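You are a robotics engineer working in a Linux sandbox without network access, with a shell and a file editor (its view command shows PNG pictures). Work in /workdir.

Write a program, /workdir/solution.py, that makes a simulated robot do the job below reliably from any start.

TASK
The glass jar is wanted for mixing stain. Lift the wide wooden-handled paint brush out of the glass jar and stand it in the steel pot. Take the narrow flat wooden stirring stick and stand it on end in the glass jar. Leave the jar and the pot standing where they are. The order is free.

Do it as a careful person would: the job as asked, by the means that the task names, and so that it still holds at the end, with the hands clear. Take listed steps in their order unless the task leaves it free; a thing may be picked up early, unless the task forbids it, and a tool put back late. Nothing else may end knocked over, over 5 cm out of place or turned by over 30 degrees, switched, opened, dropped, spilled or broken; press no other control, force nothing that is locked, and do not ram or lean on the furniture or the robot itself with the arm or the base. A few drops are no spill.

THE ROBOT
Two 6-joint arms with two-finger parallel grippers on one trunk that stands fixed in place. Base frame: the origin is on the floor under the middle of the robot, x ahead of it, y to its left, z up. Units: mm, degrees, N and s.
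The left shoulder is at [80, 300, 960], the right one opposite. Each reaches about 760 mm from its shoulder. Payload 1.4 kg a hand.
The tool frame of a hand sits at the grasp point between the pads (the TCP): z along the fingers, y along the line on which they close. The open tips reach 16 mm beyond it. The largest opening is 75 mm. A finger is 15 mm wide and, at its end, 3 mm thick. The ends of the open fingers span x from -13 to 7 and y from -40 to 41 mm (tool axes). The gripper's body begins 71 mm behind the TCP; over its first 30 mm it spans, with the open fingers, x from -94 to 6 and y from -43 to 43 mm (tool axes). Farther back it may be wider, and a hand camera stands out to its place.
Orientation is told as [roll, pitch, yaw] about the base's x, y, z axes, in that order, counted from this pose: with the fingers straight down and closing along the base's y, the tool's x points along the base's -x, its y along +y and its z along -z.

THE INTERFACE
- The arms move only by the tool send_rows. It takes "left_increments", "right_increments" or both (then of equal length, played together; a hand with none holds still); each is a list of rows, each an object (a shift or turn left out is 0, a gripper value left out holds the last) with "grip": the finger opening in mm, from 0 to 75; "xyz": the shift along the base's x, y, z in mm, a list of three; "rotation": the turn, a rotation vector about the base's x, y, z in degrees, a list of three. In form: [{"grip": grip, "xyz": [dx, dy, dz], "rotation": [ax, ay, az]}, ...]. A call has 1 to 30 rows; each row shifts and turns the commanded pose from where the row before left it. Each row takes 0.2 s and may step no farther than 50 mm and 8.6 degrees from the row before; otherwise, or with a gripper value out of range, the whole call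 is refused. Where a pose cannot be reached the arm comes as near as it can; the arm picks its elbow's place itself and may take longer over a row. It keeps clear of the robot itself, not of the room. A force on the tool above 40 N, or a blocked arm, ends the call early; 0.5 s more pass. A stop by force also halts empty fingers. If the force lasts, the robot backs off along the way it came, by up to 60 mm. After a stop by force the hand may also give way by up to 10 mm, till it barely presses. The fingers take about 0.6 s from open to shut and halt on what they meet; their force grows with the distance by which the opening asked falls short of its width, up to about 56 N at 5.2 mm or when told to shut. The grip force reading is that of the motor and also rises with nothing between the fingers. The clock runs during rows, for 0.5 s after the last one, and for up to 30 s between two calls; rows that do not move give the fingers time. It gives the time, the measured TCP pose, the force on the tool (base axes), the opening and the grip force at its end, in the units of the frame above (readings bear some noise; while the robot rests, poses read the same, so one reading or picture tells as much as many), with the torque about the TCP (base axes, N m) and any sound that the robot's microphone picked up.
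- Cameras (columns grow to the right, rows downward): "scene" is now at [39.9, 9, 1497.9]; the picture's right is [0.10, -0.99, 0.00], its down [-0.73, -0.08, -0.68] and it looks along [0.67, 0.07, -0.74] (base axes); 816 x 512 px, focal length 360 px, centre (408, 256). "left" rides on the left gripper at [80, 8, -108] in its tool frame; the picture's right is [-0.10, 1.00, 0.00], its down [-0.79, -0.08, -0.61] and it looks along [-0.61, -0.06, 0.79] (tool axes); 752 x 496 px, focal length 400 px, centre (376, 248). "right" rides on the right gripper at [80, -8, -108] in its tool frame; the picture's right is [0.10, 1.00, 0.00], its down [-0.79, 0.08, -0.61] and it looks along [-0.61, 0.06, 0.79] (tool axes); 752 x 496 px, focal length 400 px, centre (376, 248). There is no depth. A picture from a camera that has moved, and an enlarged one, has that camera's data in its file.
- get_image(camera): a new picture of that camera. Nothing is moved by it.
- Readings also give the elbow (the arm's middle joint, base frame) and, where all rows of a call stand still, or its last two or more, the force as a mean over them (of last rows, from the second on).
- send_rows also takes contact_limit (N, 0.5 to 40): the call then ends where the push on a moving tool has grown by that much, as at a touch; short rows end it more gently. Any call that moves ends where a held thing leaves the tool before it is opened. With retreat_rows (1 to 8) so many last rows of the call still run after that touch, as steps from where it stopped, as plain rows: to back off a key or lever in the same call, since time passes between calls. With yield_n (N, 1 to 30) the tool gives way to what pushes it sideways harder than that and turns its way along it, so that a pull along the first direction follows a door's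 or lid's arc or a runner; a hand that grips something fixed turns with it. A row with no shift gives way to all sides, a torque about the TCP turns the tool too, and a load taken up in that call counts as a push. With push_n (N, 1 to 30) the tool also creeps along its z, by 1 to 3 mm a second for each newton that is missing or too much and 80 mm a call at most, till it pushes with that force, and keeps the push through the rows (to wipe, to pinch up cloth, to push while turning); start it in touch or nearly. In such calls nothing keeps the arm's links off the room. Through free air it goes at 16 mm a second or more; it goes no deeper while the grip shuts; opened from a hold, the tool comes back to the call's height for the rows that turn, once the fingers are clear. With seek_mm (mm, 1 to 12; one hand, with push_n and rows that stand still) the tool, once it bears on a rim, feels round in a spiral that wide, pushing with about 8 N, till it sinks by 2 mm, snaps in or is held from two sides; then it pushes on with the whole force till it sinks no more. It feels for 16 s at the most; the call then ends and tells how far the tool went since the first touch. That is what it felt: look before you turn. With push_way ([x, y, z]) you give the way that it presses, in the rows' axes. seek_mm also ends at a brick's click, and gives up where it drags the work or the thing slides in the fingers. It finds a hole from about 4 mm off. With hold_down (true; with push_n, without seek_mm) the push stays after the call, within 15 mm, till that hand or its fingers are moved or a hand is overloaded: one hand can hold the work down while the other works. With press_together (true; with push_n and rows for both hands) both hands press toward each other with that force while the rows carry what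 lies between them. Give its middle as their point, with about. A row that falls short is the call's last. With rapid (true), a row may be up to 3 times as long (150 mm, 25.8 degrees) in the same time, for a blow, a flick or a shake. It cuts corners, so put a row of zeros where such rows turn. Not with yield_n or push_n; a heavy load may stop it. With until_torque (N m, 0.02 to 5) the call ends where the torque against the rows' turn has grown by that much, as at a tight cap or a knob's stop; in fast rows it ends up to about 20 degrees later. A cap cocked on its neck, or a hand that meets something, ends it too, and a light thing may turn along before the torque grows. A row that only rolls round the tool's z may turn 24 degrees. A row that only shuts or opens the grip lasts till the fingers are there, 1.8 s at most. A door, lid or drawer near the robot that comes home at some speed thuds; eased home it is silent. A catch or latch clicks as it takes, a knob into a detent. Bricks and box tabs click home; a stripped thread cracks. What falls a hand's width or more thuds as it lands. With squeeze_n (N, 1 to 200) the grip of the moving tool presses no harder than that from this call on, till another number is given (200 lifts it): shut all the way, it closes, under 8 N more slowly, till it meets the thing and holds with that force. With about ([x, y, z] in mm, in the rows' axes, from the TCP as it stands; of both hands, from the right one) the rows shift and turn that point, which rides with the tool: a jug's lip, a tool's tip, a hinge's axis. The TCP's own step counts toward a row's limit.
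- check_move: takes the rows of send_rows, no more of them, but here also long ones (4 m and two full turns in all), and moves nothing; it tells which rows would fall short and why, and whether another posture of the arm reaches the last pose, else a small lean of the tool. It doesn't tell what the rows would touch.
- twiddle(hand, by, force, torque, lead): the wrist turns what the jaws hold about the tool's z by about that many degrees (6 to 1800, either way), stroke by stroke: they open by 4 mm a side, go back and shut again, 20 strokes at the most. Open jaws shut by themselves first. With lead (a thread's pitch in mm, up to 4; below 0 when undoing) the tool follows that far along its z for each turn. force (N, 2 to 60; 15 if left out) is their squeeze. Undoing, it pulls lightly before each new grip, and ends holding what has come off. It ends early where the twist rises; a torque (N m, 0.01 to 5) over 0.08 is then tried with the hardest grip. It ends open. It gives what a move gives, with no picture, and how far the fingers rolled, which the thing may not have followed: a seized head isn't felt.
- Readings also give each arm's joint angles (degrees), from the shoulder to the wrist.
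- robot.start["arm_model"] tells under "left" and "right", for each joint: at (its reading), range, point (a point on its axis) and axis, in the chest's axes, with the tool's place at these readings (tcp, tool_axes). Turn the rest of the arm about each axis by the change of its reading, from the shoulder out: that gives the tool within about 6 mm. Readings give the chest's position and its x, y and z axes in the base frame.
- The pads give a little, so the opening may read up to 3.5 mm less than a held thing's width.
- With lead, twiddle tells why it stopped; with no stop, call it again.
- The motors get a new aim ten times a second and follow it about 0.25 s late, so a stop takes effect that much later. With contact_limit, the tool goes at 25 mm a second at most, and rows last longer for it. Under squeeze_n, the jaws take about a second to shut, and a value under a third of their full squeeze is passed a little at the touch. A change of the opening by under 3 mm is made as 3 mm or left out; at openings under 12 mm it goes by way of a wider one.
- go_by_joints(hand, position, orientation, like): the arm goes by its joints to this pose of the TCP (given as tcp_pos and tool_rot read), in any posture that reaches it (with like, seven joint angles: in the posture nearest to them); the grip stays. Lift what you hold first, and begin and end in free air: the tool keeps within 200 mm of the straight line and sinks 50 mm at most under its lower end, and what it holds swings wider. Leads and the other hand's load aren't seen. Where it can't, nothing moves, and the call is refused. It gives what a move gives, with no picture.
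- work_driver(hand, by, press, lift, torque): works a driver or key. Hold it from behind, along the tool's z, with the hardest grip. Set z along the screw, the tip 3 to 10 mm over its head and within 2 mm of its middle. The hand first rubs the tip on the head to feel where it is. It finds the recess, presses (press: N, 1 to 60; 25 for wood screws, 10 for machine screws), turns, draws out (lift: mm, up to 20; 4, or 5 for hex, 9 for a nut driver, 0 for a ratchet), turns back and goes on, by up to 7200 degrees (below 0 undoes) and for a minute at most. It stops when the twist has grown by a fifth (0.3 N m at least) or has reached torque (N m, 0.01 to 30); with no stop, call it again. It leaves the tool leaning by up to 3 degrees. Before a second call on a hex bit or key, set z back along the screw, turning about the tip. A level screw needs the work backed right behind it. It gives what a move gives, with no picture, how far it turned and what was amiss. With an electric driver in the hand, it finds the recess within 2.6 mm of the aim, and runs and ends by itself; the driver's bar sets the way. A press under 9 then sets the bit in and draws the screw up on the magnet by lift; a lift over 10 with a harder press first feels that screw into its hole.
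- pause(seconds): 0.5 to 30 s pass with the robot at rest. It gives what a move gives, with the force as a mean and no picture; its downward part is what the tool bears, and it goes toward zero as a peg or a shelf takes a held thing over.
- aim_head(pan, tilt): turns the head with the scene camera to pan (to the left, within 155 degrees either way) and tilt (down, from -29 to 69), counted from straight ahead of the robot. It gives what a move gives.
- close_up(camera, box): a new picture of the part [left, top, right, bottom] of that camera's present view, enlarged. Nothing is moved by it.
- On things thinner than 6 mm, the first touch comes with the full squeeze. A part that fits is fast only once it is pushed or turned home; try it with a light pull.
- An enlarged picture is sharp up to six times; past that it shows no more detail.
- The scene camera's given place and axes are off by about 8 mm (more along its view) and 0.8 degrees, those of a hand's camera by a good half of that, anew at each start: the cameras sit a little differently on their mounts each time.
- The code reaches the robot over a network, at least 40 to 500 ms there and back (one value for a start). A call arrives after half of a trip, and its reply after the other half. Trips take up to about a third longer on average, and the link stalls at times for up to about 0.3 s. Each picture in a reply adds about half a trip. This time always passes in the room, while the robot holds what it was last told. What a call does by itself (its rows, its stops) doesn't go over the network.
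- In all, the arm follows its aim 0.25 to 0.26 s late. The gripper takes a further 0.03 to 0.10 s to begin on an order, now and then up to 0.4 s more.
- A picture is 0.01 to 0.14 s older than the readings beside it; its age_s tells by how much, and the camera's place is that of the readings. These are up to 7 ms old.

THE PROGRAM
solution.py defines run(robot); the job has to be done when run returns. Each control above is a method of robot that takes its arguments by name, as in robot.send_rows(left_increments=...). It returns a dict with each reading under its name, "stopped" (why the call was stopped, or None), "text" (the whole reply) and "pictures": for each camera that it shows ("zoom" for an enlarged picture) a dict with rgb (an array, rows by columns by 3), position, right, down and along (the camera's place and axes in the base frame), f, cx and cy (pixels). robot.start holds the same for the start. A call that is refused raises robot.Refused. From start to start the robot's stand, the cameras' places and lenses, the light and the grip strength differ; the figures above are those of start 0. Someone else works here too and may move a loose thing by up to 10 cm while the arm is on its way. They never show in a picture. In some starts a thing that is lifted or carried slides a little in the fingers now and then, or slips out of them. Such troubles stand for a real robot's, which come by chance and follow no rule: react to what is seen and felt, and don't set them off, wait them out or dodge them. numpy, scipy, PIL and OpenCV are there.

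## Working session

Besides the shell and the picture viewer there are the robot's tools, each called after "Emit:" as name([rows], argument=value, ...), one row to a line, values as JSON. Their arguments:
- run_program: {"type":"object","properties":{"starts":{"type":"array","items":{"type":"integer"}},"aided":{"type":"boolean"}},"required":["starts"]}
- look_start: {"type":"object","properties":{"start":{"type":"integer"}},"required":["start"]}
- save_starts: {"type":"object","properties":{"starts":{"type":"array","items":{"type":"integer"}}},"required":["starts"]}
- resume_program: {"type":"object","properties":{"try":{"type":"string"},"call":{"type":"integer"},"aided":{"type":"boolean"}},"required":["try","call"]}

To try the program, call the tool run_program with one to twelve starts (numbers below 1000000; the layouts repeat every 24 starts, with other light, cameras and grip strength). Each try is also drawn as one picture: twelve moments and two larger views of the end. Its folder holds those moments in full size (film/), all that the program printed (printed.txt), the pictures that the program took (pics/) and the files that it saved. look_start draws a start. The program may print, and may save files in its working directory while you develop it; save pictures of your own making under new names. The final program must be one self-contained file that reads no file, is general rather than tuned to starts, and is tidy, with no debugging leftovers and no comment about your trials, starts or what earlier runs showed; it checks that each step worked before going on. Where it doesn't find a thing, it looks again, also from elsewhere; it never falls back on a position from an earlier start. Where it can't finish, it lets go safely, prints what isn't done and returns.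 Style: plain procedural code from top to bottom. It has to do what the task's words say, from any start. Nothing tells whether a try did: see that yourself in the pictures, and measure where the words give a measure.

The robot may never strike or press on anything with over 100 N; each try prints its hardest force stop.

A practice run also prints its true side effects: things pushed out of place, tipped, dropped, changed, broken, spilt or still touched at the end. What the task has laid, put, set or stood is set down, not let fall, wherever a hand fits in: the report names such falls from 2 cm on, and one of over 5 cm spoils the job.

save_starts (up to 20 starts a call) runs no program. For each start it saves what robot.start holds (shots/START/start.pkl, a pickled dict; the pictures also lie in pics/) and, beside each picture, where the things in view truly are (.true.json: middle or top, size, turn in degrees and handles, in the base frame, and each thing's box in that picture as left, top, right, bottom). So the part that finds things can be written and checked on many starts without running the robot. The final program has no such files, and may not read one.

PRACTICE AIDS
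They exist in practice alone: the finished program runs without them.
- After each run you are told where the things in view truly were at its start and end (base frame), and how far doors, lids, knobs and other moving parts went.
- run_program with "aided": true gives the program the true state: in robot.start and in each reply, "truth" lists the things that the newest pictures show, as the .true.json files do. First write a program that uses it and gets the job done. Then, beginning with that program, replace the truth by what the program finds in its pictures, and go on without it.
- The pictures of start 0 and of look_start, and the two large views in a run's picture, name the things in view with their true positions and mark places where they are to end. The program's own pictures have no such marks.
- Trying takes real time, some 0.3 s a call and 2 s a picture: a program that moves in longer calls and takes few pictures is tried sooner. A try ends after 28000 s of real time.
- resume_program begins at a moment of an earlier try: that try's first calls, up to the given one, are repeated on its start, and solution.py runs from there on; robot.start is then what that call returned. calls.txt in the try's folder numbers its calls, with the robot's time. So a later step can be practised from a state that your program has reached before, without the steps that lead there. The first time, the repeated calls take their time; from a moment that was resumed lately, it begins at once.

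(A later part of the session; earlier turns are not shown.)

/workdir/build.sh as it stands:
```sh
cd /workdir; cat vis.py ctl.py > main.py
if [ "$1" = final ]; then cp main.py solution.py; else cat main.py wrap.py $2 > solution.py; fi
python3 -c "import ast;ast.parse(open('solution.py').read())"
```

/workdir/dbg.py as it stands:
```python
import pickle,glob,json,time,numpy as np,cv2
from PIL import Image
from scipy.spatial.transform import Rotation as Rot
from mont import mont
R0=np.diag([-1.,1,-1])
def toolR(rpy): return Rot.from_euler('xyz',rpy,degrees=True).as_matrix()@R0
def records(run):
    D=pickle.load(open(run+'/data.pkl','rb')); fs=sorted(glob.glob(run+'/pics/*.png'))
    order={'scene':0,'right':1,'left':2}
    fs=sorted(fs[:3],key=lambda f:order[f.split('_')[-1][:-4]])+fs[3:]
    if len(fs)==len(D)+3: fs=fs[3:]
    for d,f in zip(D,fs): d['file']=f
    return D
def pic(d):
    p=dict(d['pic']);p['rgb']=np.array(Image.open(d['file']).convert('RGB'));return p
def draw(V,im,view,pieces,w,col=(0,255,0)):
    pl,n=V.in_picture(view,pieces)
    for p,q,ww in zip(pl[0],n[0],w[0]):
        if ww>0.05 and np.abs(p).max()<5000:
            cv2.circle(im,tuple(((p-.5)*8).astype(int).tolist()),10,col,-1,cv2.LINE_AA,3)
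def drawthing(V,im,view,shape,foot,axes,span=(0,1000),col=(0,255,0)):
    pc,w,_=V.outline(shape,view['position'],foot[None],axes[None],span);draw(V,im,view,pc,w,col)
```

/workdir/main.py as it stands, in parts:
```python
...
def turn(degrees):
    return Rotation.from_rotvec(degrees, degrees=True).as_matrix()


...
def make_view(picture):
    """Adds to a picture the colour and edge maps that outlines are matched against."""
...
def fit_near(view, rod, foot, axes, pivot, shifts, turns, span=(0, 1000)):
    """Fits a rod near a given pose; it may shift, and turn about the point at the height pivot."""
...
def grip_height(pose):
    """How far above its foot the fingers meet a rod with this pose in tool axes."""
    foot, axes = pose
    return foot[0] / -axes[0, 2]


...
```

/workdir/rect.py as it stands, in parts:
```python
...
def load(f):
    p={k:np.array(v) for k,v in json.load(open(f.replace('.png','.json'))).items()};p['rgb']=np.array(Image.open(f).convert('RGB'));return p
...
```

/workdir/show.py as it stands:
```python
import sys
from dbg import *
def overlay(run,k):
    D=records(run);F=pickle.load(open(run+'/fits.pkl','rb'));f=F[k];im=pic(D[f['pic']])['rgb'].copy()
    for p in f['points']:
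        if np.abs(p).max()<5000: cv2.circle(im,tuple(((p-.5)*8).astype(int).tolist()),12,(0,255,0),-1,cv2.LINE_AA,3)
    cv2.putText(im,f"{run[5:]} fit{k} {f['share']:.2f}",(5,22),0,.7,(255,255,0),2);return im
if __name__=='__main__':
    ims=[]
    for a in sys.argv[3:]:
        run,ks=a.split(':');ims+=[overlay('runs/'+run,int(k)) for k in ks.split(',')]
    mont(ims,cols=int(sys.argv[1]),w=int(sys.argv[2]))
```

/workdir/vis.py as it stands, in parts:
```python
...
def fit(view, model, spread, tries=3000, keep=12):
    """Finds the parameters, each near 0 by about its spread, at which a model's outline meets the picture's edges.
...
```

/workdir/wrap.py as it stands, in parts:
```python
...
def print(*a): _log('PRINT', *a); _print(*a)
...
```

```bash
cd /workdir && cat > holds.py <<'E'
import glob,re,sys
for d in sorted(glob.glob('runs/01[5-9]_start*')+glob.glob('runs/02*_start*')):
    try: L=open(d+'/log.txt').read().split('\n')
    except: continue
    pend=[]
    for l in L:
        m=re.match(r'\s+fit(\d+) pic(\d+) (\S+fit_held\S*) (\[.*\]) ([\d.]+)',l)
        if m: pend.append(m)
        if l.strip().startswith('HOLD'):
            if pend and 'brush' in l.split('|')[0]:
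                b=max(pend,key=lambda m:float(m[5]))
                if float(b[5])<0.72: print(d[5:],'fit',b[1],'pic',b[2],b[3].split('>')[-5:-3],b[4],b[5],l.split('|')[0].strip()[10:], l.split('|')[1][:42])
            pend=[]
E
python3 holds.py
```

```text
015_start13 fit 19 pic 20 ['look_at_hold', 'look_at_hold'] [-1.2, 0.7, -0.7, 0.9, 0.7, -0.2] 0.71  grip 151 at [0, 0, -9] axis [1, 0] w 21.5 footz 854   brush [550, 80, 959] y-90 t1 f854 stick 
016_start36 fit 21 pic 22 ['look_at_hold', 'look_at_hold'] [-0.4, -0.6, -0.5, 0.4, 0.0, 0.2] 0.71  grip 154 at [0, 0, -8] axis [0, 0] w 21.5 footz 853   brush [650, 79, 959] y-90 t0 f854 stick 
021_start2 fit 55 pic 53 ['look_at_hold', 'look_at_hold'] [6.4, 2.9, 4.0, -10.1, -5.5, 0.1] 0.63  grip 156 at [0, 1, -2] axis [-1, -4] roll -66 w 12.2 footz 852   brush [590, 114, 959] y-8 t14 f853 stick
021_start2 fit 92 pic 86 ['look_at_hold', 'look_at_hold'] [-0.0, 2.3, 1.3, -8.6, -8.7, 1.0] 0.58  grip 150 at [0, 1, -5] axis [-1, 1] roll -65 w 11.2 footz 851   brush [603, 113, 959] y8 t16 f853 stick 
021_start52 fit 92 pic 87 ['look_at_hold', 'look_at_hold'] [4.9, 1.3, 1.7, 9.9, -4.5, 0.2] 0.56  grip 154 at [0, 2, -6] axis [-1, 3] roll 56 w 11.6 footz 849   brush [647, 51, 960] y-5 t12 f853 stick 
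021_start53 fit 43 pic 42 ['look_at_hold', 'look_at_hold'] [-5.9, 0.7, 0.9, -0.3, 0.3, -0.4] 0.60  grip 140 at [0, 0, -4] axis [1, 2] roll 70 w 12.0 footz 860   brush [556, 60, 959] y14 t9 f853 stick [
021_start53 fit 105 pic 98 ['look_at_hold', 'look_at_hold'] [9.7, -0.2, 13.0, -12.6, -2.6, 0.1] 0.45  grip 163 at [0, 0, 6] axis [2, 5] roll -73 w 9.1 footz 1006   brush [546, 61, 1051] y41 t13 f944 stick
021_start54 fit 70 pic 66 ['look_at_hold', 'look_at_hold'] [2.7, 1.7, 4.5, 8.7, -3.7, 1.1] 0.64  grip 155 at [0, 1, -1] axis [0, -5] roll -123 w 12.0 footz 856   brush [591, 113, 959] y1 t13 f853 stick 
021_start54 fit 108 pic 100 ['look_at_hold', 'look_at_hold'] [-2.3, -2.0, -4.1, 0.6, -1.5, -0.3] 0.29  grip 152 at [0, 0, -4] axis [1, 6] roll 19 w 12.0 footz 1002   brush [595, 125, 1057] y93 t12 f951 stic
021_start54 fit 109 pic 101 ['look_at_hold', 'look_at_hold'] [-6.1, -1.1, 2.7, 0.3, -4.1, 0.1] 0.18  grip 152 at [0, 0, -4] axis [1, 6] roll 19 w 11.7 footz 1016   brush [626, -20, 1073] y79 t10 f967 stic
021_start54 fit 112 pic 103 ['look_at_hold', 'look_at_hold'] [-8.9, -0.7, 1.5, 1.2, -1.9, 0.1] 0.16  grip 152 at [0, 0, -4] axis [1, 6] roll 19 w 11.7 footz 1006   brush [625, -38, 1070] y79 t11 f964 stic
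021_start54 fit 115 pic 105 ['look_at_hold', 'look_at_hold'] [-5.4, -1.0, 2.4, 1.0, -5.1, -0.4] 0.16  grip 152 at [0, 0, -4] axis [1, 6] roll 19 w 11.7 footz 1005   brush [619, -41, 1071] y79 t14 f965 stic
021_start54 fit 118 pic 107 ['look_at_hold', 'look_at_hold'] [-5.1, -1.2, -0.6, -0.3, -0.9, 0.2] 0.15  grip 152 at [0, 0, -4] axis [1, 6] roll 19 w 11.7 footz 1004   brush [613, -41, 1073] y79 t17 f968 stic
021_start54 fit 121 pic 109 ['look_at_hold', 'look_at_hold'] [1.0, 0.2, -2.8, 0.7, -2.8, 1.0] 0.19  grip 152 at [0, 0, -4] axis [1, 6] roll 19 w 11.1 footz 1004   brush [607, -39, 1077] y64 t24 f972 stic
021_start54 fit 126 pic 113 ['look_at_hold', 'look_at_hold'] [3.3, 0.9, -3.6, 1.0, -4.2, 0.7] 0.24  grip 152 at [0, 0, -4] axis [1, 6] roll 19 w 9.0 footz 1003   brush [610, -39, 1077] y25 t27 f974 stic
021_start54 fit 127 pic 114 ['look_at_hold', 'look_at_hold'] [3.6, 1.0, -2.8, 0.8, -2.8, 0.5] 0.21  grip 152 at [0, 0, -4] axis [1, 6] roll 19 w 9.0 footz 1012   brush [571, -229, 1088] y8 t32 f988 stic
021_start54 fit 132 pic 119 ['look_at_hold', 'look_at_hold'] [3.8, 1.3, -4.0, 0.4, -3.4, 1.0] 0.23  grip 152 at [0, 0, -4] axis [1, 6] roll 19 w 9.0 footz 1013   brush [605, -43, 1083] y25 t21 f978 stic
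021_start54 fit 137 pic 123 ['look_at_hold', 'look_at_hold'] [-9.7, 1.3, -3.1, 0.7, -3.1, 0.6] 0.20  grip 152 at [0, 0, -4] axis [1, 6] roll 19 w 9.0 footz 1013   brush [605, -42, 1083] y25 t21 f978 stic
021_start54 fit 138 pic 124 ['look_at_hold', 'look_at_hold'] [3.5, 1.6, -2.6, 1.6, -3.4, 1.1] 0.21  grip 152 at [0, 0, -4] axis [1, 6] roll 19 w 9.0 footz 1004   brush [570, -226, 1074] y8 t26 f971 stic
021_start54 fit 143 pic 129 ['look_at_hold', 'look_at_hold'] [5.2, 0.6, -4.6, -0.2, -3.6, 0.5] 0.23  grip 152 at [0, 0, -4] axis [1, 6] roll 19 w 9.0 footz 1010   brush [597, -42, 1078] y27 t18 f972 stic
021_start54 fit 148 pic 133 ['look_at_hold', 'look_at_hold'] [3.6, 0.8, -4.9, 0.5, -4.0, 0.7] 0.26  grip 152 at [0, 0, -4] axis [1, 6] roll 19 w 9.0 footz 1010   brush [596, -42, 1078] y27 t18 f972 stic
021_start54 fit 149 pic 134 ['look_at_hold', 'look_at_hold'] [2.1, 1.4, -3.1, 1.0, -3.0, 0.9] 0.19  grip 152 at [0, 0, -4] axis [1, 6] roll 19 w 8.7 footz 998   brush [566, -220, 1068] y10 t24 f964 sti
021_start54 fit 158 pic 143 ['look_at_hold', 'look_at_hold'] [-3.3, 1.5, -2.0, 1.0, -2.9, 0.8] 0.19  grip 152 at [0, 0, -4] axis [1, 6] roll 19 w 8.7 footz 1010   brush [580, 116, 1077] y40 t20 f972 stic
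021_start54 fit 163 pic 147 ['look_at_hold', 'look_at_hold'] [3.0, 1.5, -2.5, 1.7, -4.4, 1.2] 0.25  grip 152 at [0, 0, -4] axis [1, 6] roll 19 w 8.7 footz 1011   brush [580, 116, 1078] y40 t19 f972 stic
021_start54 fit 164 pic 148 ['look_at_hold', 'look_at_hold'] [-5.3, 1.5, -1.2, 1.1, -2.6, 0.7] 0.18  grip 152 at [0, 0, -4] axis [1, 6] roll 19 w 8.7 footz 1002   brush [556, -67, 1073] y27 t26 f969 stic
021_start54 fit 173 pic 157 ['look_at_hold', 'look_at_hold'] [1.4, 1.4, -4.8, 0.1, -3.0, 1.2] 0.24  grip 152 at [0, 0, -4] axis [1, 6] roll 19 w 8.7 footz 1010   brush [586, 116, 1078] y39 t22 f973 stic
021_start54 fit 178 pic 161 ['look_at_hold', 'look_at_hold'] [1.5, 1.4, -4.3, 1.0, -3.6, 1.2] 0.24  grip 152 at [0, 0, -4] axis [1, 6] roll 19 w 8.7 footz 1011   brush [586, 116, 1079] y39 t22 f974 stic
021_start54 fit 179 pic 162 ['look_at_hold', 'look_at_hold'] [-5.8, 1.7, -1.6, 1.3, -2.8, 0.9] 0.19  grip 152 at [0, 0, -4] axis [1, 6] roll 19 w 8.7 footz 1002   brush [560, -66, 1073] y26 t27 f970 stic
021_start54 fit 192 pic 175 ['look_at_hold', 'look_at_hold'] [5.2, 1.5, -6.5, 1.1, -4.5, 1.9] 0.22  grip 152 at [0, 0, -4] axis [1, 6] roll 19 w 8.7 footz 1013   brush [309, 1, 1079] y51 t17 f972 stick 
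021_start54 fit 197 pic 179 ['look_at_hold', 'look_at_hold'] [4.2, 1.5, -6.4, 0.8, -3.6, 1.8] 0.22  grip 152 at [0, 0, -4] axis [1, 6] roll 19 w 8.7 footz 1012   brush [309, 0, 1078] y51 t17 f971 stick 
021_start54 fit 198 pic 180 ['look_at_hold', 'look_at_hold'] [4.2, 1.6, -4.2, 1.4, -3.3, 1.4] 0.18  grip 152 at [0, 0, -4] axis [1, 6] roll 19 w 8.7 footz 1003   brush [263, -191, 1072] y31 t21 f966 sti
021_start54 fit 207 pic 189 ['look_at_hold', 'look_at_hold'] [3.8, 1.6, -3.2, 1.4, -2.7, 1.2] 0.21  grip 152 at [0, 0, -4] axis [1, 6] roll 19 w 8.7 footz 1011   brush [577, 108, 1076] y39 t16 f970 stic
021_start54 fit 210 pic 191 ['look_at_hold', 'look_at_hold'] [1.5, 1.5, -4.4, 1.2, -3.1, 1.3] 0.23  grip 152 at [0, 0, -4] axis [1, 6] roll 19 w 8.7 footz 1008   brush [602, 107, 1074] y40 t13 f967 stic
021_start54 fit 213 pic 193 ['look_at_hold', 'look_at_hold'] [2.4, 1.6, -2.0, 1.7, -4.3, 1.2] 0.23  grip 152 at [0, 0, -4] axis [1, 6] roll 19 w 8.7 footz 1009   brush [607, 110, 1074] y40 t13 f967 stic
021_start54 fit 218 pic 197 ['look_at_hold', 'look_at_hold'] [1.6, 1.5, -1.8, 1.6, -3.5, 1.1] 0.25  grip 152 at [0, 0, -4] axis [1, 6] roll 19 w 8.7 footz 1010   brush [608, 109, 1075] y40 t12 f968 stic
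021_start54 fit 219 pic 198 ['look_at_hold', 'look_at_hold'] [-11.7, 2.3, -2.1, 3.5, -3.5, 1.3] 0.21  grip 152 at [0, 0, -4] axis [1, 6] roll 19 w 8.7 footz 1002   brush [577, -77, 1072] y27 t22 f967 stic
```

```bash
cd /workdir && python3 show.py 3 600 021_start54:108,109,126 021_start53:105 021_start2:92 021_start52:92 && grep -n "HOLD" runs/021_start54/log.txt | sed -n 1,22p | cut -c1-220; grep -n "HOLD" runs/021_start53/log.txt | cut -c1-220 | tail -14
```

```text
24:   HOLD stick grip 193 at [0, -1, -6] axis [0, -1] roll 0 w 21.9 footz 854 |  brush [600, 130, 959] y-90 t0 f854 stick [575, -30, 975] y-91 t15 f854 [600, 130] [600, -30]
28:   HOLD stick grip 195 at [0, 0, -7] axis [1, -1] roll 0 w 21.9 footz 1008 |  brush [600, 130, 959] y-90 t0 f854 stick [577, -14, 1127] y-125 t14 f1005 [600, 130] [600, -30]
33:   HOLD stick grip 194 at [0, 0, -6] axis [0, -1] roll 0 w 21.9 footz 1006 |  brush [600, 130, 959] y-90 t0 f854 stick [555, 318, 1133] y-91 t4 f1008 [600, 130] [600, -30]
49:   HOLD brush grip 152 at [0, 0, -10] axis [1, 1] roll 10 w 21.9 footz 852 |  brush [600, 131, 959] y-90 t1 f854 stick [555, 319, 1134] y-91 t4 f1009 [600, 130] [600, -30]
56:   HOLD stick grip 193 at [0, -1, -6] axis [0, -1] roll 0 w 21.9 footz 1009 |  brush [581, 119, 956] y-61 t16 f853 stick [555, 319, 1135] y-91 t5 f1010 [600, 130] [600, -30]
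59:   HOLD stick grip 193 at [0, 0, -6] axis [0, -1] roll 0 w 21.9 footz 1015 |  brush [581, 119, 956] y-61 t16 f853 stick [558, 318, 1140] y-91 t6 f1015 [600, 130] [600, -30]
82:   HOLD brush grip 150 at [0, 0, -9] axis [0, 0] roll 0 w 21.9 footz 854 |  brush [581, 119, 956] y-61 t16 f853 stick [558, 318, 1140] y-91 t6 f1015 [600, 130] [600, -30]
89:   HOLD stick grip 193 at [0, 0, -6] axis [0, 0] roll 0 w 21.9 footz 1015 |  brush [581, 118, 956] y-58 t16 f853 stick [558, 319, 1140] y-91 t6 f1015 [600, 130] [600, -30]
92:   HOLD stick grip 192 at [0, -1, -6] axis [0, 1] roll 0 w 21.9 footz 1007 |  brush [581, 118, 956] y-58 t16 f853 stick [564, 319, 1131] y-91 t5 f1006 [600, 130] [600, -30]
116:   HOLD brush grip 151 at [0, 0, -9] axis [2, 0] roll -2 w 21.3 footz 854 |  brush [581, 120, 956] y-61 t16 f853 stick [565, 320, 1132] y-91 t6 f1007 [600, 130] [600, -30]
123:   HOLD stick grip 191 at [0, -1, -6] axis [-1, 1] roll 0 w 21.9 footz 1010 |  brush [587, 113, 958] y-45 t9 f853 stick [565, 320, 1133] y-91 t6 f1008 [600, 130] [600, -30]
126:   HOLD stick grip 190 at [0, -1, -5] axis [0, 1] roll 0 w 21.9 footz 1008 |  brush [587, 113, 958] y-45 t9 f853 stick [566, 320, 1130] y-91 t6 f1005 [600, 130] [600, -30]
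148:   HOLD brush grip 152 at [0, 0, -10] axis [1, 0] roll -19 w 20.4 footz 854 |  brush [586, 114, 958] y-45 t9 f853 stick [566, 319, 1130] y-91 t7 f1005 [600, 130] [600, -30]
155:   HOLD stick grip 190 at [0, -1, -5] axis [0, 1] roll 0 w 21.9 footz 1008 |  brush [590, 110, 958] y-32 t11 f853 stick [566, 319, 1129] y-91 t7 f1005 [600, 130] [600, -30]
158:   HOLD stick grip 190 at [0, -1, -5] axis [0, 1] roll 0 w 21.9 footz 1011 |  brush [590, 110, 958] y-32 t11 f853 stick [567, 318, 1133] y-91 t7 f1008 [600, 130] [600, -30]
186:   HOLD brush grip 155 at [0, 1, -1] axis [0, -5] roll -123 w 12.0 footz 856 |  brush [591, 113, 959] y1 t13 f853 stick [567, 319, 1134] y-91 t7 f1009 [600, 130] [600, -30]
193:   HOLD stick grip 190 at [0, -1, -5] axis [-1, 1] roll 0 w 21.9 footz 1013 |  brush [587, 147, 958] y35 t10 f853 stick [567, 319, 1134] y-91 t8 f1009 [597, 130] [600, -30]
196:   HOLD stick grip 190 at [0, -1, -5] axis [-1, 1] roll 1 w 21.9 footz 1014 |  brush [587, 147, 958] y35 t10 f853 stick [568, 321, 1135] y-91 t8 f1011 [597, 130] [600, -30]
218:   HOLD brush grip 160 at [0, 0, -11] axis [1, -3] roll 93 w 12.0 footz 849 |  brush [585, 149, 957] y30 t13 f853 stick [568, 321, 1134] y-91 t8 f1009 [597, 130] [600, -30]
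225:   HOLD stick grip 189 at [0, -1, -5] axis [-1, 1] roll 1 w 21.9 footz 1013 |  brush [616, 124, 952] y75 t23 f852 stick [568, 321, 1134] y-91 t8 f1009 [597, 130] [600, -30]
228:   HOLD stick grip 189 at [0, -1, -5] axis [-1, 2] roll 0 w 21.9 footz 1008 |  brush [616, 124, 952] y75 t23 f852 stick [567, 321, 1129] y-91 t7 f1004 [597, 130] [600, -30]
251:   HOLD brush grip 151 at [0, 0, -7] axis [0, 7] roll 34 w 20.7 footz 854 |  brush [616, 123, 953] y71 t23 f852 stick [567, 321, 1128] y-91 t7 f1003 [597, 129] [600, -30]
252:   HOLD stick grip 195 at [0, 0, -8] axis [0, -1] roll 0 w 21.7 footz 1011 |  brush [563, 62, 957] y50 t15 f853 stick [526, 270, 1137] y-91 t8 f1012 [549, 78] [550, -80]
255:   HOLD stick grip 195 at [0, 0, -8] axis [0, -1] roll 0 w 21.7 footz 1008 |  brush [563, 62, 957] y50 t15 f853 stick [526, 270, 1135] y-91 t7 f1010 [549, 78] [550, -80]
278:   HOLD brush grip 153 at [0, 0, -8] axis [0, 8] roll 30 w 20.4 footz 854 |  brush [564, 63, 957] y50 t15 f853 stick [526, 271, 1136] y-91 t7 f1012 [549, 78] [550, -80]
283:   HOLD brush grip 163 at [0, 0, 6] axis [2, 5] roll -73 w 9.1 footz 1006 |  brush [546, 61, 1051] y41 t13 f944 stick [526, 271, 1137] y-91 t7 f1012 [549, 78] [550, -80]
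287:   HOLD brush grip 200 at [0, 1, 14] axis [0, 6] roll -72 w 9.2 footz 978 |  brush [533, -89, 1071] y27 t4 f965 stick [526, 272, 1137] y-91 t7 f1012 [549, 78] [553, -100]
293:   HOLD stick grip 195 at [0, 0, -9] axis [0, -1] roll 0 w 21.7 footz 1011 |  brush [533, -89, 1071] y27 t4 f966 stick [526, 272, 1137] y-91 t7 f1012 [549, 78] [553, -100]
296:   HOLD stick grip 195 at [0, 0, -8] axis [0, -1] roll 0 w 21.7 footz 1011 |  brush [533, -89, 1071] y27 t4 f966 stick [526, 271, 1137] y-91 t7 f1012 [549, 78] [553, -100]
298:   HOLD brush grip 201 at [0, 1, 14] axis [0, 6] roll -72 w 9.2 footz 978 |  brush [533, -89, 1071] y27 t4 f966 stick [526, 271, 1137] y-91 t7 f1012 [549, 78] [553, -100]
301:   HOLD brush grip 200 at [0, 0, 15] axis [-1, 5] roll -72 w 9.2 footz 1007 |  brush [515, -100, 1089] y27 t13 f982 stick [526, 271, 1137] y-91 t7 f1012 [549, 78] [553, -101]
304:   HOLD brush grip 201 at [0, 1, 14] axis [-1, 2] roll -73 w 9.2 footz 1010 |  brush [484, -275, 1099] y6 t4 f993 stick [526, 271, 1137] y-91 t7 f1012 [549, 78] [546, -82]
312:   HOLD brush grip 202 at [0, 1, 13] axis [0, 4] roll -72 w 9.2 footz 1009 |  brush [521, -100, 1106] y26 t4 f999 stick [526, 271, 1136] y-91 t7 f1012 [549, 78] [546, -82]
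318:   HOLD brush grip 202 at [0, 1, 12] axis [0, 4] roll -73 w 9.1 footz 1012 |  brush [557, -83, 1109] y26 t2 f1004 stick [526, 271, 1136] y-91 t7 f1012 [549, 78] [546, -82]
352:   HOLD stick grip 197 at [0, 0, -10] axis [0, -1] roll -1 w 21.7 footz 1009 |  brush [553, -100, 958] y22 t10 f853 stick [571, 82, 1138] y-110 t3 f1013 [549, 78] [546, -82]
358:   HOLD stick grip 198 at [0, 0, -10] axis [0, -1] roll -1 w 21.7 footz 1008 |  brush [553, -100, 958] y22 t10 f853 stick [541, 80, 1136] y-111 t2 f1011 [549, 78] [546, -82]
```

View /workdir/m.png

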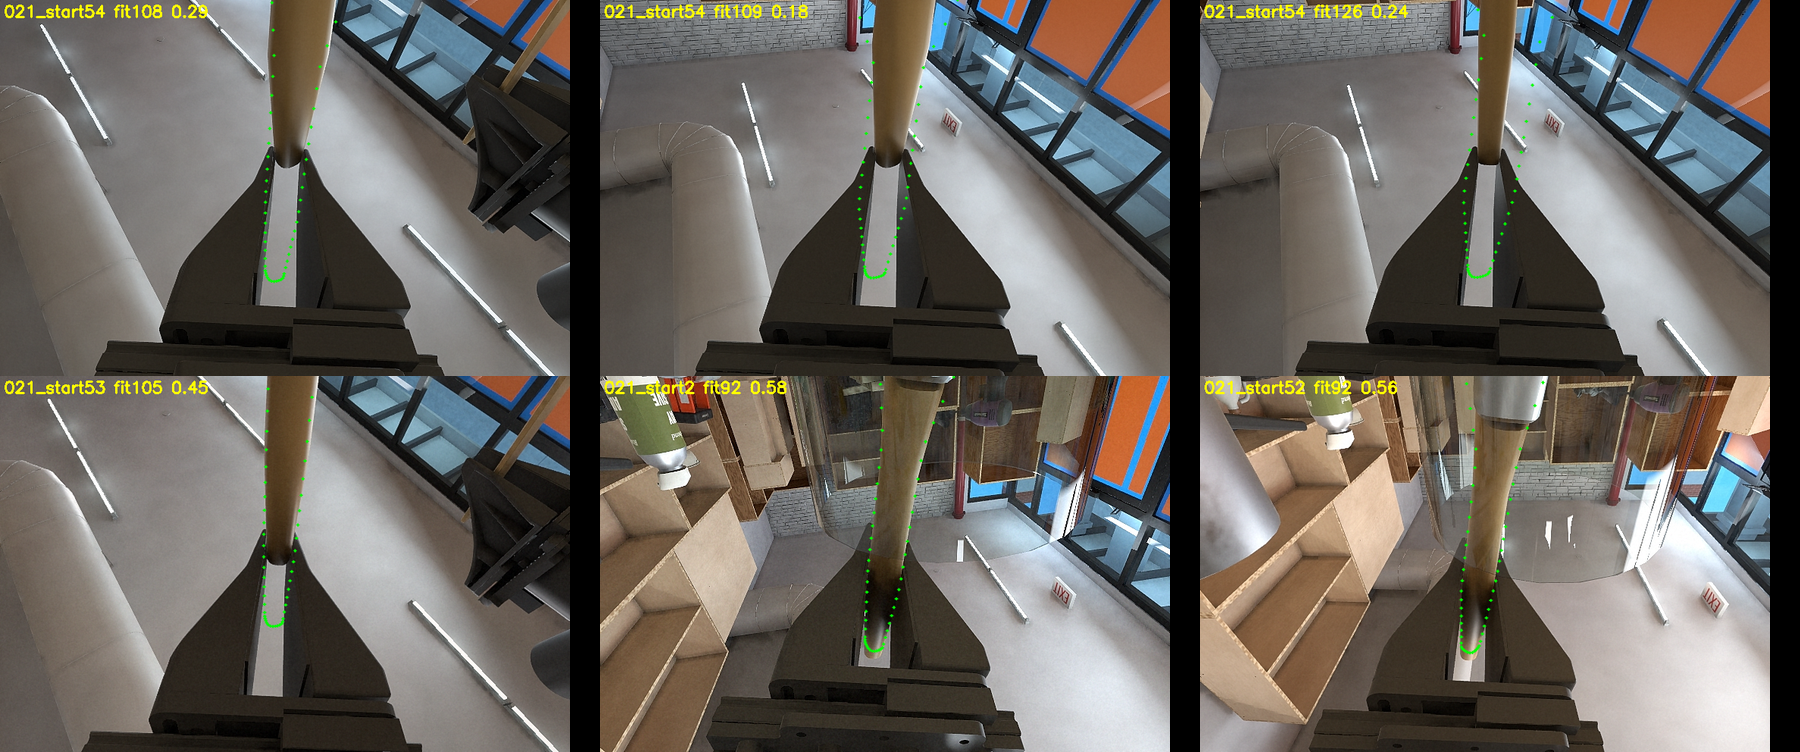

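```bash
cd /workdir && cat > t6.py <<'E'
import sys,re
from dbg import *
import main as V
def mounted(D,d,mounts):
    hand=d['cam'];S=d['state'];view=V.make_view(pic(d))
    tcp,tool=np.array(S[hand+'_tcp_pos']),toolR(S[hand+'_tool_rot'])
    pos,ax=mounts.get(hand,((view['position']-tcp)@tool,view['axes']@tool))
    return dict(view,position=pos,axes=ax)
def holds(run):
    D=records(run);L=open(run+'/log.txt').read().split('\n');F=pickle.load(open(run+'/fits.pkl','rb'));mounts={};out=[]
    for f in F:
        if 'fit_fingers' in f['where'] and f['share']>.7:
            d=D[f['pic']];mounts.pop(d['cam'],0);v=mounted(D,d,mounts);mounts[d['cam']]=(v['position']+f['x'],v['axes'])
    last=None
    for l in L:
        m=re.match(r'\s+fit(\d+) pic(\d+) (\S+fit_held\S*) (\[.*\]) ([\d.]+)',l)
        if m: last=m
        if l.strip().startswith('HOLD') and last: out.append((int(last[2]),float(last[5]),l.split('|')[0].strip()))
    return D,mounts,out
def desc(f,a):
    h=V.grip_height((f,a));return f"grip {h:.0f} at {np.round(f+h*a[:,2]).tolist()} axis {np.round(np.degrees(a[1:,2])).tolist()} roll {np.degrees(np.arctan2(a[2,0],a[1,0]))%180:.0f}"
def wide(view,rod):
    best=[]
    for height in (150,175,200):
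        for roll in (0,60,120):
            a=np.array([[0,0,-1.],[1,0,0],[0,-1,0]])@V.turn([0,0,roll])
            f=-height*a[:,2]
            best.append(V.fit_near(view,rod,f,a,height,[10,1.5,9],[20,5,3],(height-100,1000)))
    return sorted(best,key=lambda r:-r[2])
if __name__=='__main__':
  for run in sys.argv[1:]:
    D,mounts,out=holds('runs/'+run)
    n=0
    for k,s,l in out:
        if 'brush' in l:
            n+=1
            if n>18: break
            t=time.time();r=wide(mounted(D,D[k],mounts),V.BRUSH)
            print(run,k,s,l[11:],'||',desc(*r[0][:2]),np.round([x[2] for x in r[:4]],2),[round(V.grip_height(x[:2])) for x in r[:4]],f'{time.time()-t:.1f}s')
E
sh build.sh dev; python3 t6.py 021_start54 & python3 t6.py 021_start53 > o.txt; wait; cat o.txt
```

```text
021_start54 20 0.81 grip 152 at [0, 0, -10] axis [1, 1] roll 10 w 21.9 footz 852 || grip 151 at [0.0, 0.0, -9.0] axis [1.0, 1.0] roll 9 [0.85 0.84 0.84 0.83] [151, 152, 153, 156] 4.2s
021_start54 31 0.89 grip 150 at [0, 0, -9] axis [0, 0] roll 0 w 21.9 footz 854 || grip 150 at [0.0, 0.0, -9.0] axis [0.0, -0.0] roll 7 [0.9  0.9  0.89 0.89] [150, 150, 150, 150] 4.2s
021_start54 42 0.85 grip 151 at [0, 0, -9] axis [2, 0] roll -2 w 21.3 footz 854 || grip 151 at [0.0, 0.0, -9.0] axis [2.0, -1.0] roll 167 [0.88 0.86 0.86 0.84] [151, 151, 150, 150] 3.9s
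021_start54 53 0.81 grip 152 at [0, 0, -10] axis [1, 0] roll -19 w 20.4 footz 854 || grip 151 at [0.0, 0.0, -10.0] axis [1.0, -0.0] roll 167 [0.87 0.86 0.85 0.84] [151, 152, 151, 152] 4.1s
021_start54 66 0.64 grip 155 at [0, 1, -1] axis [0, -5] roll -123 w 12.0 footz 856 || grip 148 at [0.0, 1.0, 3.0] axis [-0.0, -8.0] roll 68 [0.81 0.81 0.81 0.8 ] [148, 149, 192, 209] 4.2s
021_start54 77 0.9 grip 160 at [0, 0, -11] axis [1, -3] roll 93 w 12.0 footz 849 || grip 154 at [0.0, 0.0, -5.0] axis [0.0, -5.0] roll 71 [0.94 0.93 0.88 0.88] [154, 159, 148, 143] 4.3s
021_start54 88 0.82 grip 151 at [0, 0, -7] axis [0, 7] roll 34 w 20.7 footz 854 || grip 149 at [0.0, -0.0, -4.0] axis [-0.0, 5.0] roll 28 [0.8  0.78 0.78 0.78] [149, 150, 168, 152] 4.2s
021_start54 99 0.86 grip 152 at [0, 0, -4] axis [1, 6] roll 19 w 21.3 footz 854 || grip 150 at [0.0, 0.0, -1.0] axis [0.0, 4.0] roll 178 [0.88 0.87 0.85 0.84] [150, 150, 152, 159] 4.1s
021_start54 100 0.29 grip 152 at [0, 0, -4] axis [1, 6] roll 19 w 12.0 footz 1002 || grip 208 at [0.0, 0.0, 16.0] axis [2.0, 7.0] roll 31 [0.88 0.88 0.87 0.87] [208, 214, 210, 206] 4.4s
021_start54 101 0.18 grip 152 at [0, 0, -4] axis [1, 6] roll 19 w 11.7 footz 1016 || grip 208 at [0.0, 0.0, 17.0] axis [1.0, 5.0] roll 39 [0.98 0.96 0.95 0.94] [208, 211, 209, 211] 4.4s
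021_start54 103 0.16 grip 152 at [0, 0, -4] axis [1, 6] roll 19 w 11.7 footz 1006 || grip 208 at [0.0, 0.0, 16.0] axis [2.0, 4.0] roll 40 [0.98 0.98 0.95 0.94] [208, 211, 207, 207] 4.0s
021_start54 105 0.16 grip 152 at [0, 0, -4] axis [1, 6] roll 19 w 11.7 footz 1005 || grip 208 at [0.0, 0.0, 16.0] axis [2.0, 3.0] roll 42 [0.99 0.98 0.98 0.96] [208, 211, 210, 208] 4.2s
021_start54 107 0.15 grip 152 at [0, 0, -4] axis [1, 6] roll 19 w 11.7 footz 1004 || grip 206 at [0.0, 0.0, 19.0] axis [2.0, -1.0] roll 34 [0.99 0.99 0.99 0.98] [206, 211, 208, 210] 4.3s
021_start54 109 0.19 grip 152 at [0, 0, -4] axis [1, 6] roll 19 w 11.1 footz 1004 || grip 212 at [0.0, 0.0, 12.0] axis [2.0, 1.0] roll 55 [0.87 0.86 0.85 0.85] [212, 207, 211, 210] 4.1s
021_start54 113 0.24 grip 152 at [0, 0, -4] axis [1, 6] roll 19 w 9.0 footz 1003 || grip 210 at [0.0, 0.0, 15.0] axis [3.0, 1.0] roll 93 [0.99 0.98 0.98 0.57] [210, 211, 209, 209] 4.2s
021_start54 114 0.21 grip 152 at [0, 0, -4] axis [1, 6] roll 19 w 9.0 footz 1012 || grip 209 at [0.0, -0.0, 17.0] axis [3.0, 1.0] roll 91 [0.97 0.96 0.95 0.59] [209, 210, 207, 208] 3.9s
021_start54 119 0.23 grip 152 at [0, 0, -4] axis [1, 6] roll 19 w 9.0 footz 1013 || grip 209 at [0.0, 1.0, 17.0] axis [2.0, -1.0] roll 76 [0.99 0.99 0.99 0.98] [209, 206, 211, 210] 4.0s
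021_start54 123 0.2 grip 152 at [0, 0, -4] axis [1, 6] roll 19 w 9.0 footz 1013 || grip 209 at [0.0, 1.0, 17.0] axis [2.0, -1.0] roll 76 [0.99 0.99 0.98 0.96] [209, 206, 211, 210] 3.9s
021_start53 20 0.84 grip 152 at [0, 0, -13] axis [0, 3] roll 0 w 21.1 footz 853 || grip 152 at [0.0, 0.0, -11.0] axis [-0.0, 1.0] roll 9 [0.85 0.84 0.84 0.84] [152, 152, 158, 152] 4.1s
021_start53 31 0.82 grip 151 at [0, 0, -5] axis [0, -2] roll -77 w 12.1 footz 854 || grip 156 at [0.0, 1.0, -7.0] axis [-0.0, -4.0] roll 70 [0.85 0.84 0.82 0.81] [156, 147, 150, 147] 4.1s
021_start53 42 0.6 grip 140 at [0, 0, -4] axis [1, 2] roll 70 w 12.0 footz 860 || grip 241 at [0.0, 1.0, 0.0] axis [2.0, 6.0] roll 171 [0.78 0.76 0.75 0.74] [241, 154, 148, 207] 3.9s
021_start53 53 0.73 grip 153 at [0, 1, -5] axis [-1, -2] roll 66 w 11.9 footz 855 || grip 202 at [0.0, -0.0, -3.0] axis [-2.0, -3.0] roll 75 [0.82 0.77 0.76 0.73] [202, 203, 149, 152] 4.1s
021_start53 64 0.79 grip 154 at [0, 0, -9] axis [-1, 0] roll 82 w 11.9 footz 853 || grip 146 at [0.0, 0.0, 1.0] axis [-1.0, -4.0] roll 101 [0.82 0.82 0.79 0.79] [146, 150, 162, 206] 4.1s
021_start53 75 0.89 grip 159 at [0, 0, -10] axis [-1, -3] roll 96 w 12.2 footz 850 || grip 158 at [0.0, 0.0, -8.0] axis [-1.0, -5.0] roll 72 [0.91 0.91 0.9  0.89] [158, 153, 158, 148] 4.3s
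021_start53 86 0.79 grip 152 at [0, 0, -6] axis [0, 5] roll 96 w 11.8 footz 856 || grip 156 at [0.0, 1.0, -2.0] axis [-0.0, -2.0] roll 67 [0.86 0.86 0.83 0.8 ] [156, 149, 147, 205] 4.3s
021_start53 97 0.78 grip 153 at [0, 0, -8] axis [0, 8] roll 30 w 20.4 footz 854 || grip 153 at [0.0, 0.0, -8.0] axis [0.0, 8.0] roll 28 [0.82 0.81 0.81 0.75] [153, 153, 152, 163] 4.1s
021_start53 98 0.45 grip 163 at [0, 0, 6] axis [2, 5] roll -73 w 9.1 footz 1006 || grip 200 at [0.0, 1.0, 15.0] axis [2.0, 1.0] roll 61 [0.9  0.89 0.89 0.88] [200, 195, 203, 206] 4.4s
021_start53 99 0.97 grip 200 at [0, 1, 14] axis [0, 6] roll -72 w 9.2 footz 978 || grip 199 at [0.0, 1.0, 17.0] axis [-1.0, -1.0] roll 115 [0.98 0.96 0.96 0.95] [199, 201, 202, 204] 4.4s
021_start53 105 0.94 grip 201 at [0, 1, 14] axis [0, 6] roll -72 w 9.2 footz 978 || grip 200 at [0.0, 1.0, 14.0] axis [-1.0, 2.0] roll 111 [0.96 0.95 0.95 0.95] [200, 204, 198, 207] 4.0s
021_start53 106 0.95 grip 200 at [0, 0, 15] axis [-1, 5] roll -72 w 9.2 footz 1007 || grip 199 at [0.0, 0.0, 16.0] axis [-1.0, 3.0] roll 110 [0.95 0.95 0.93 0.92] [199, 201, 206, 197] 4.2s
021_start53 107 0.88 grip 201 at [0, 1, 14] axis [-1, 2] roll -73 w 9.2 footz 1010 || grip 205 at [0.0, 1.0, 8.0] axis [-1.0, -3.0] roll 66 [0.93 0.92 0.92 0.92] [205, 201, 198, 208] 4.3s
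021_start53 112 0.95 grip 202 at [0, 1, 13] axis [0, 4] roll -72 w 9.2 footz 1009 || grip 207 at [0.0, 0.0, 6.0] axis [-0.0, 2.0] roll 104 [0.98 0.97 0.97 0.96] [207, 207, 199, 204] 4.1s
021_start53 114 0.95 grip 202 at [0, 1, 12] axis [0, 4] roll -73 w 9.1 footz 1012 || grip 199 at [0.0, 1.0, 16.0] axis [-0.0, 1.0] roll 114 [0.98 0.97 0.97 0.95] [199, 205, 207, 208] 4.2s
```

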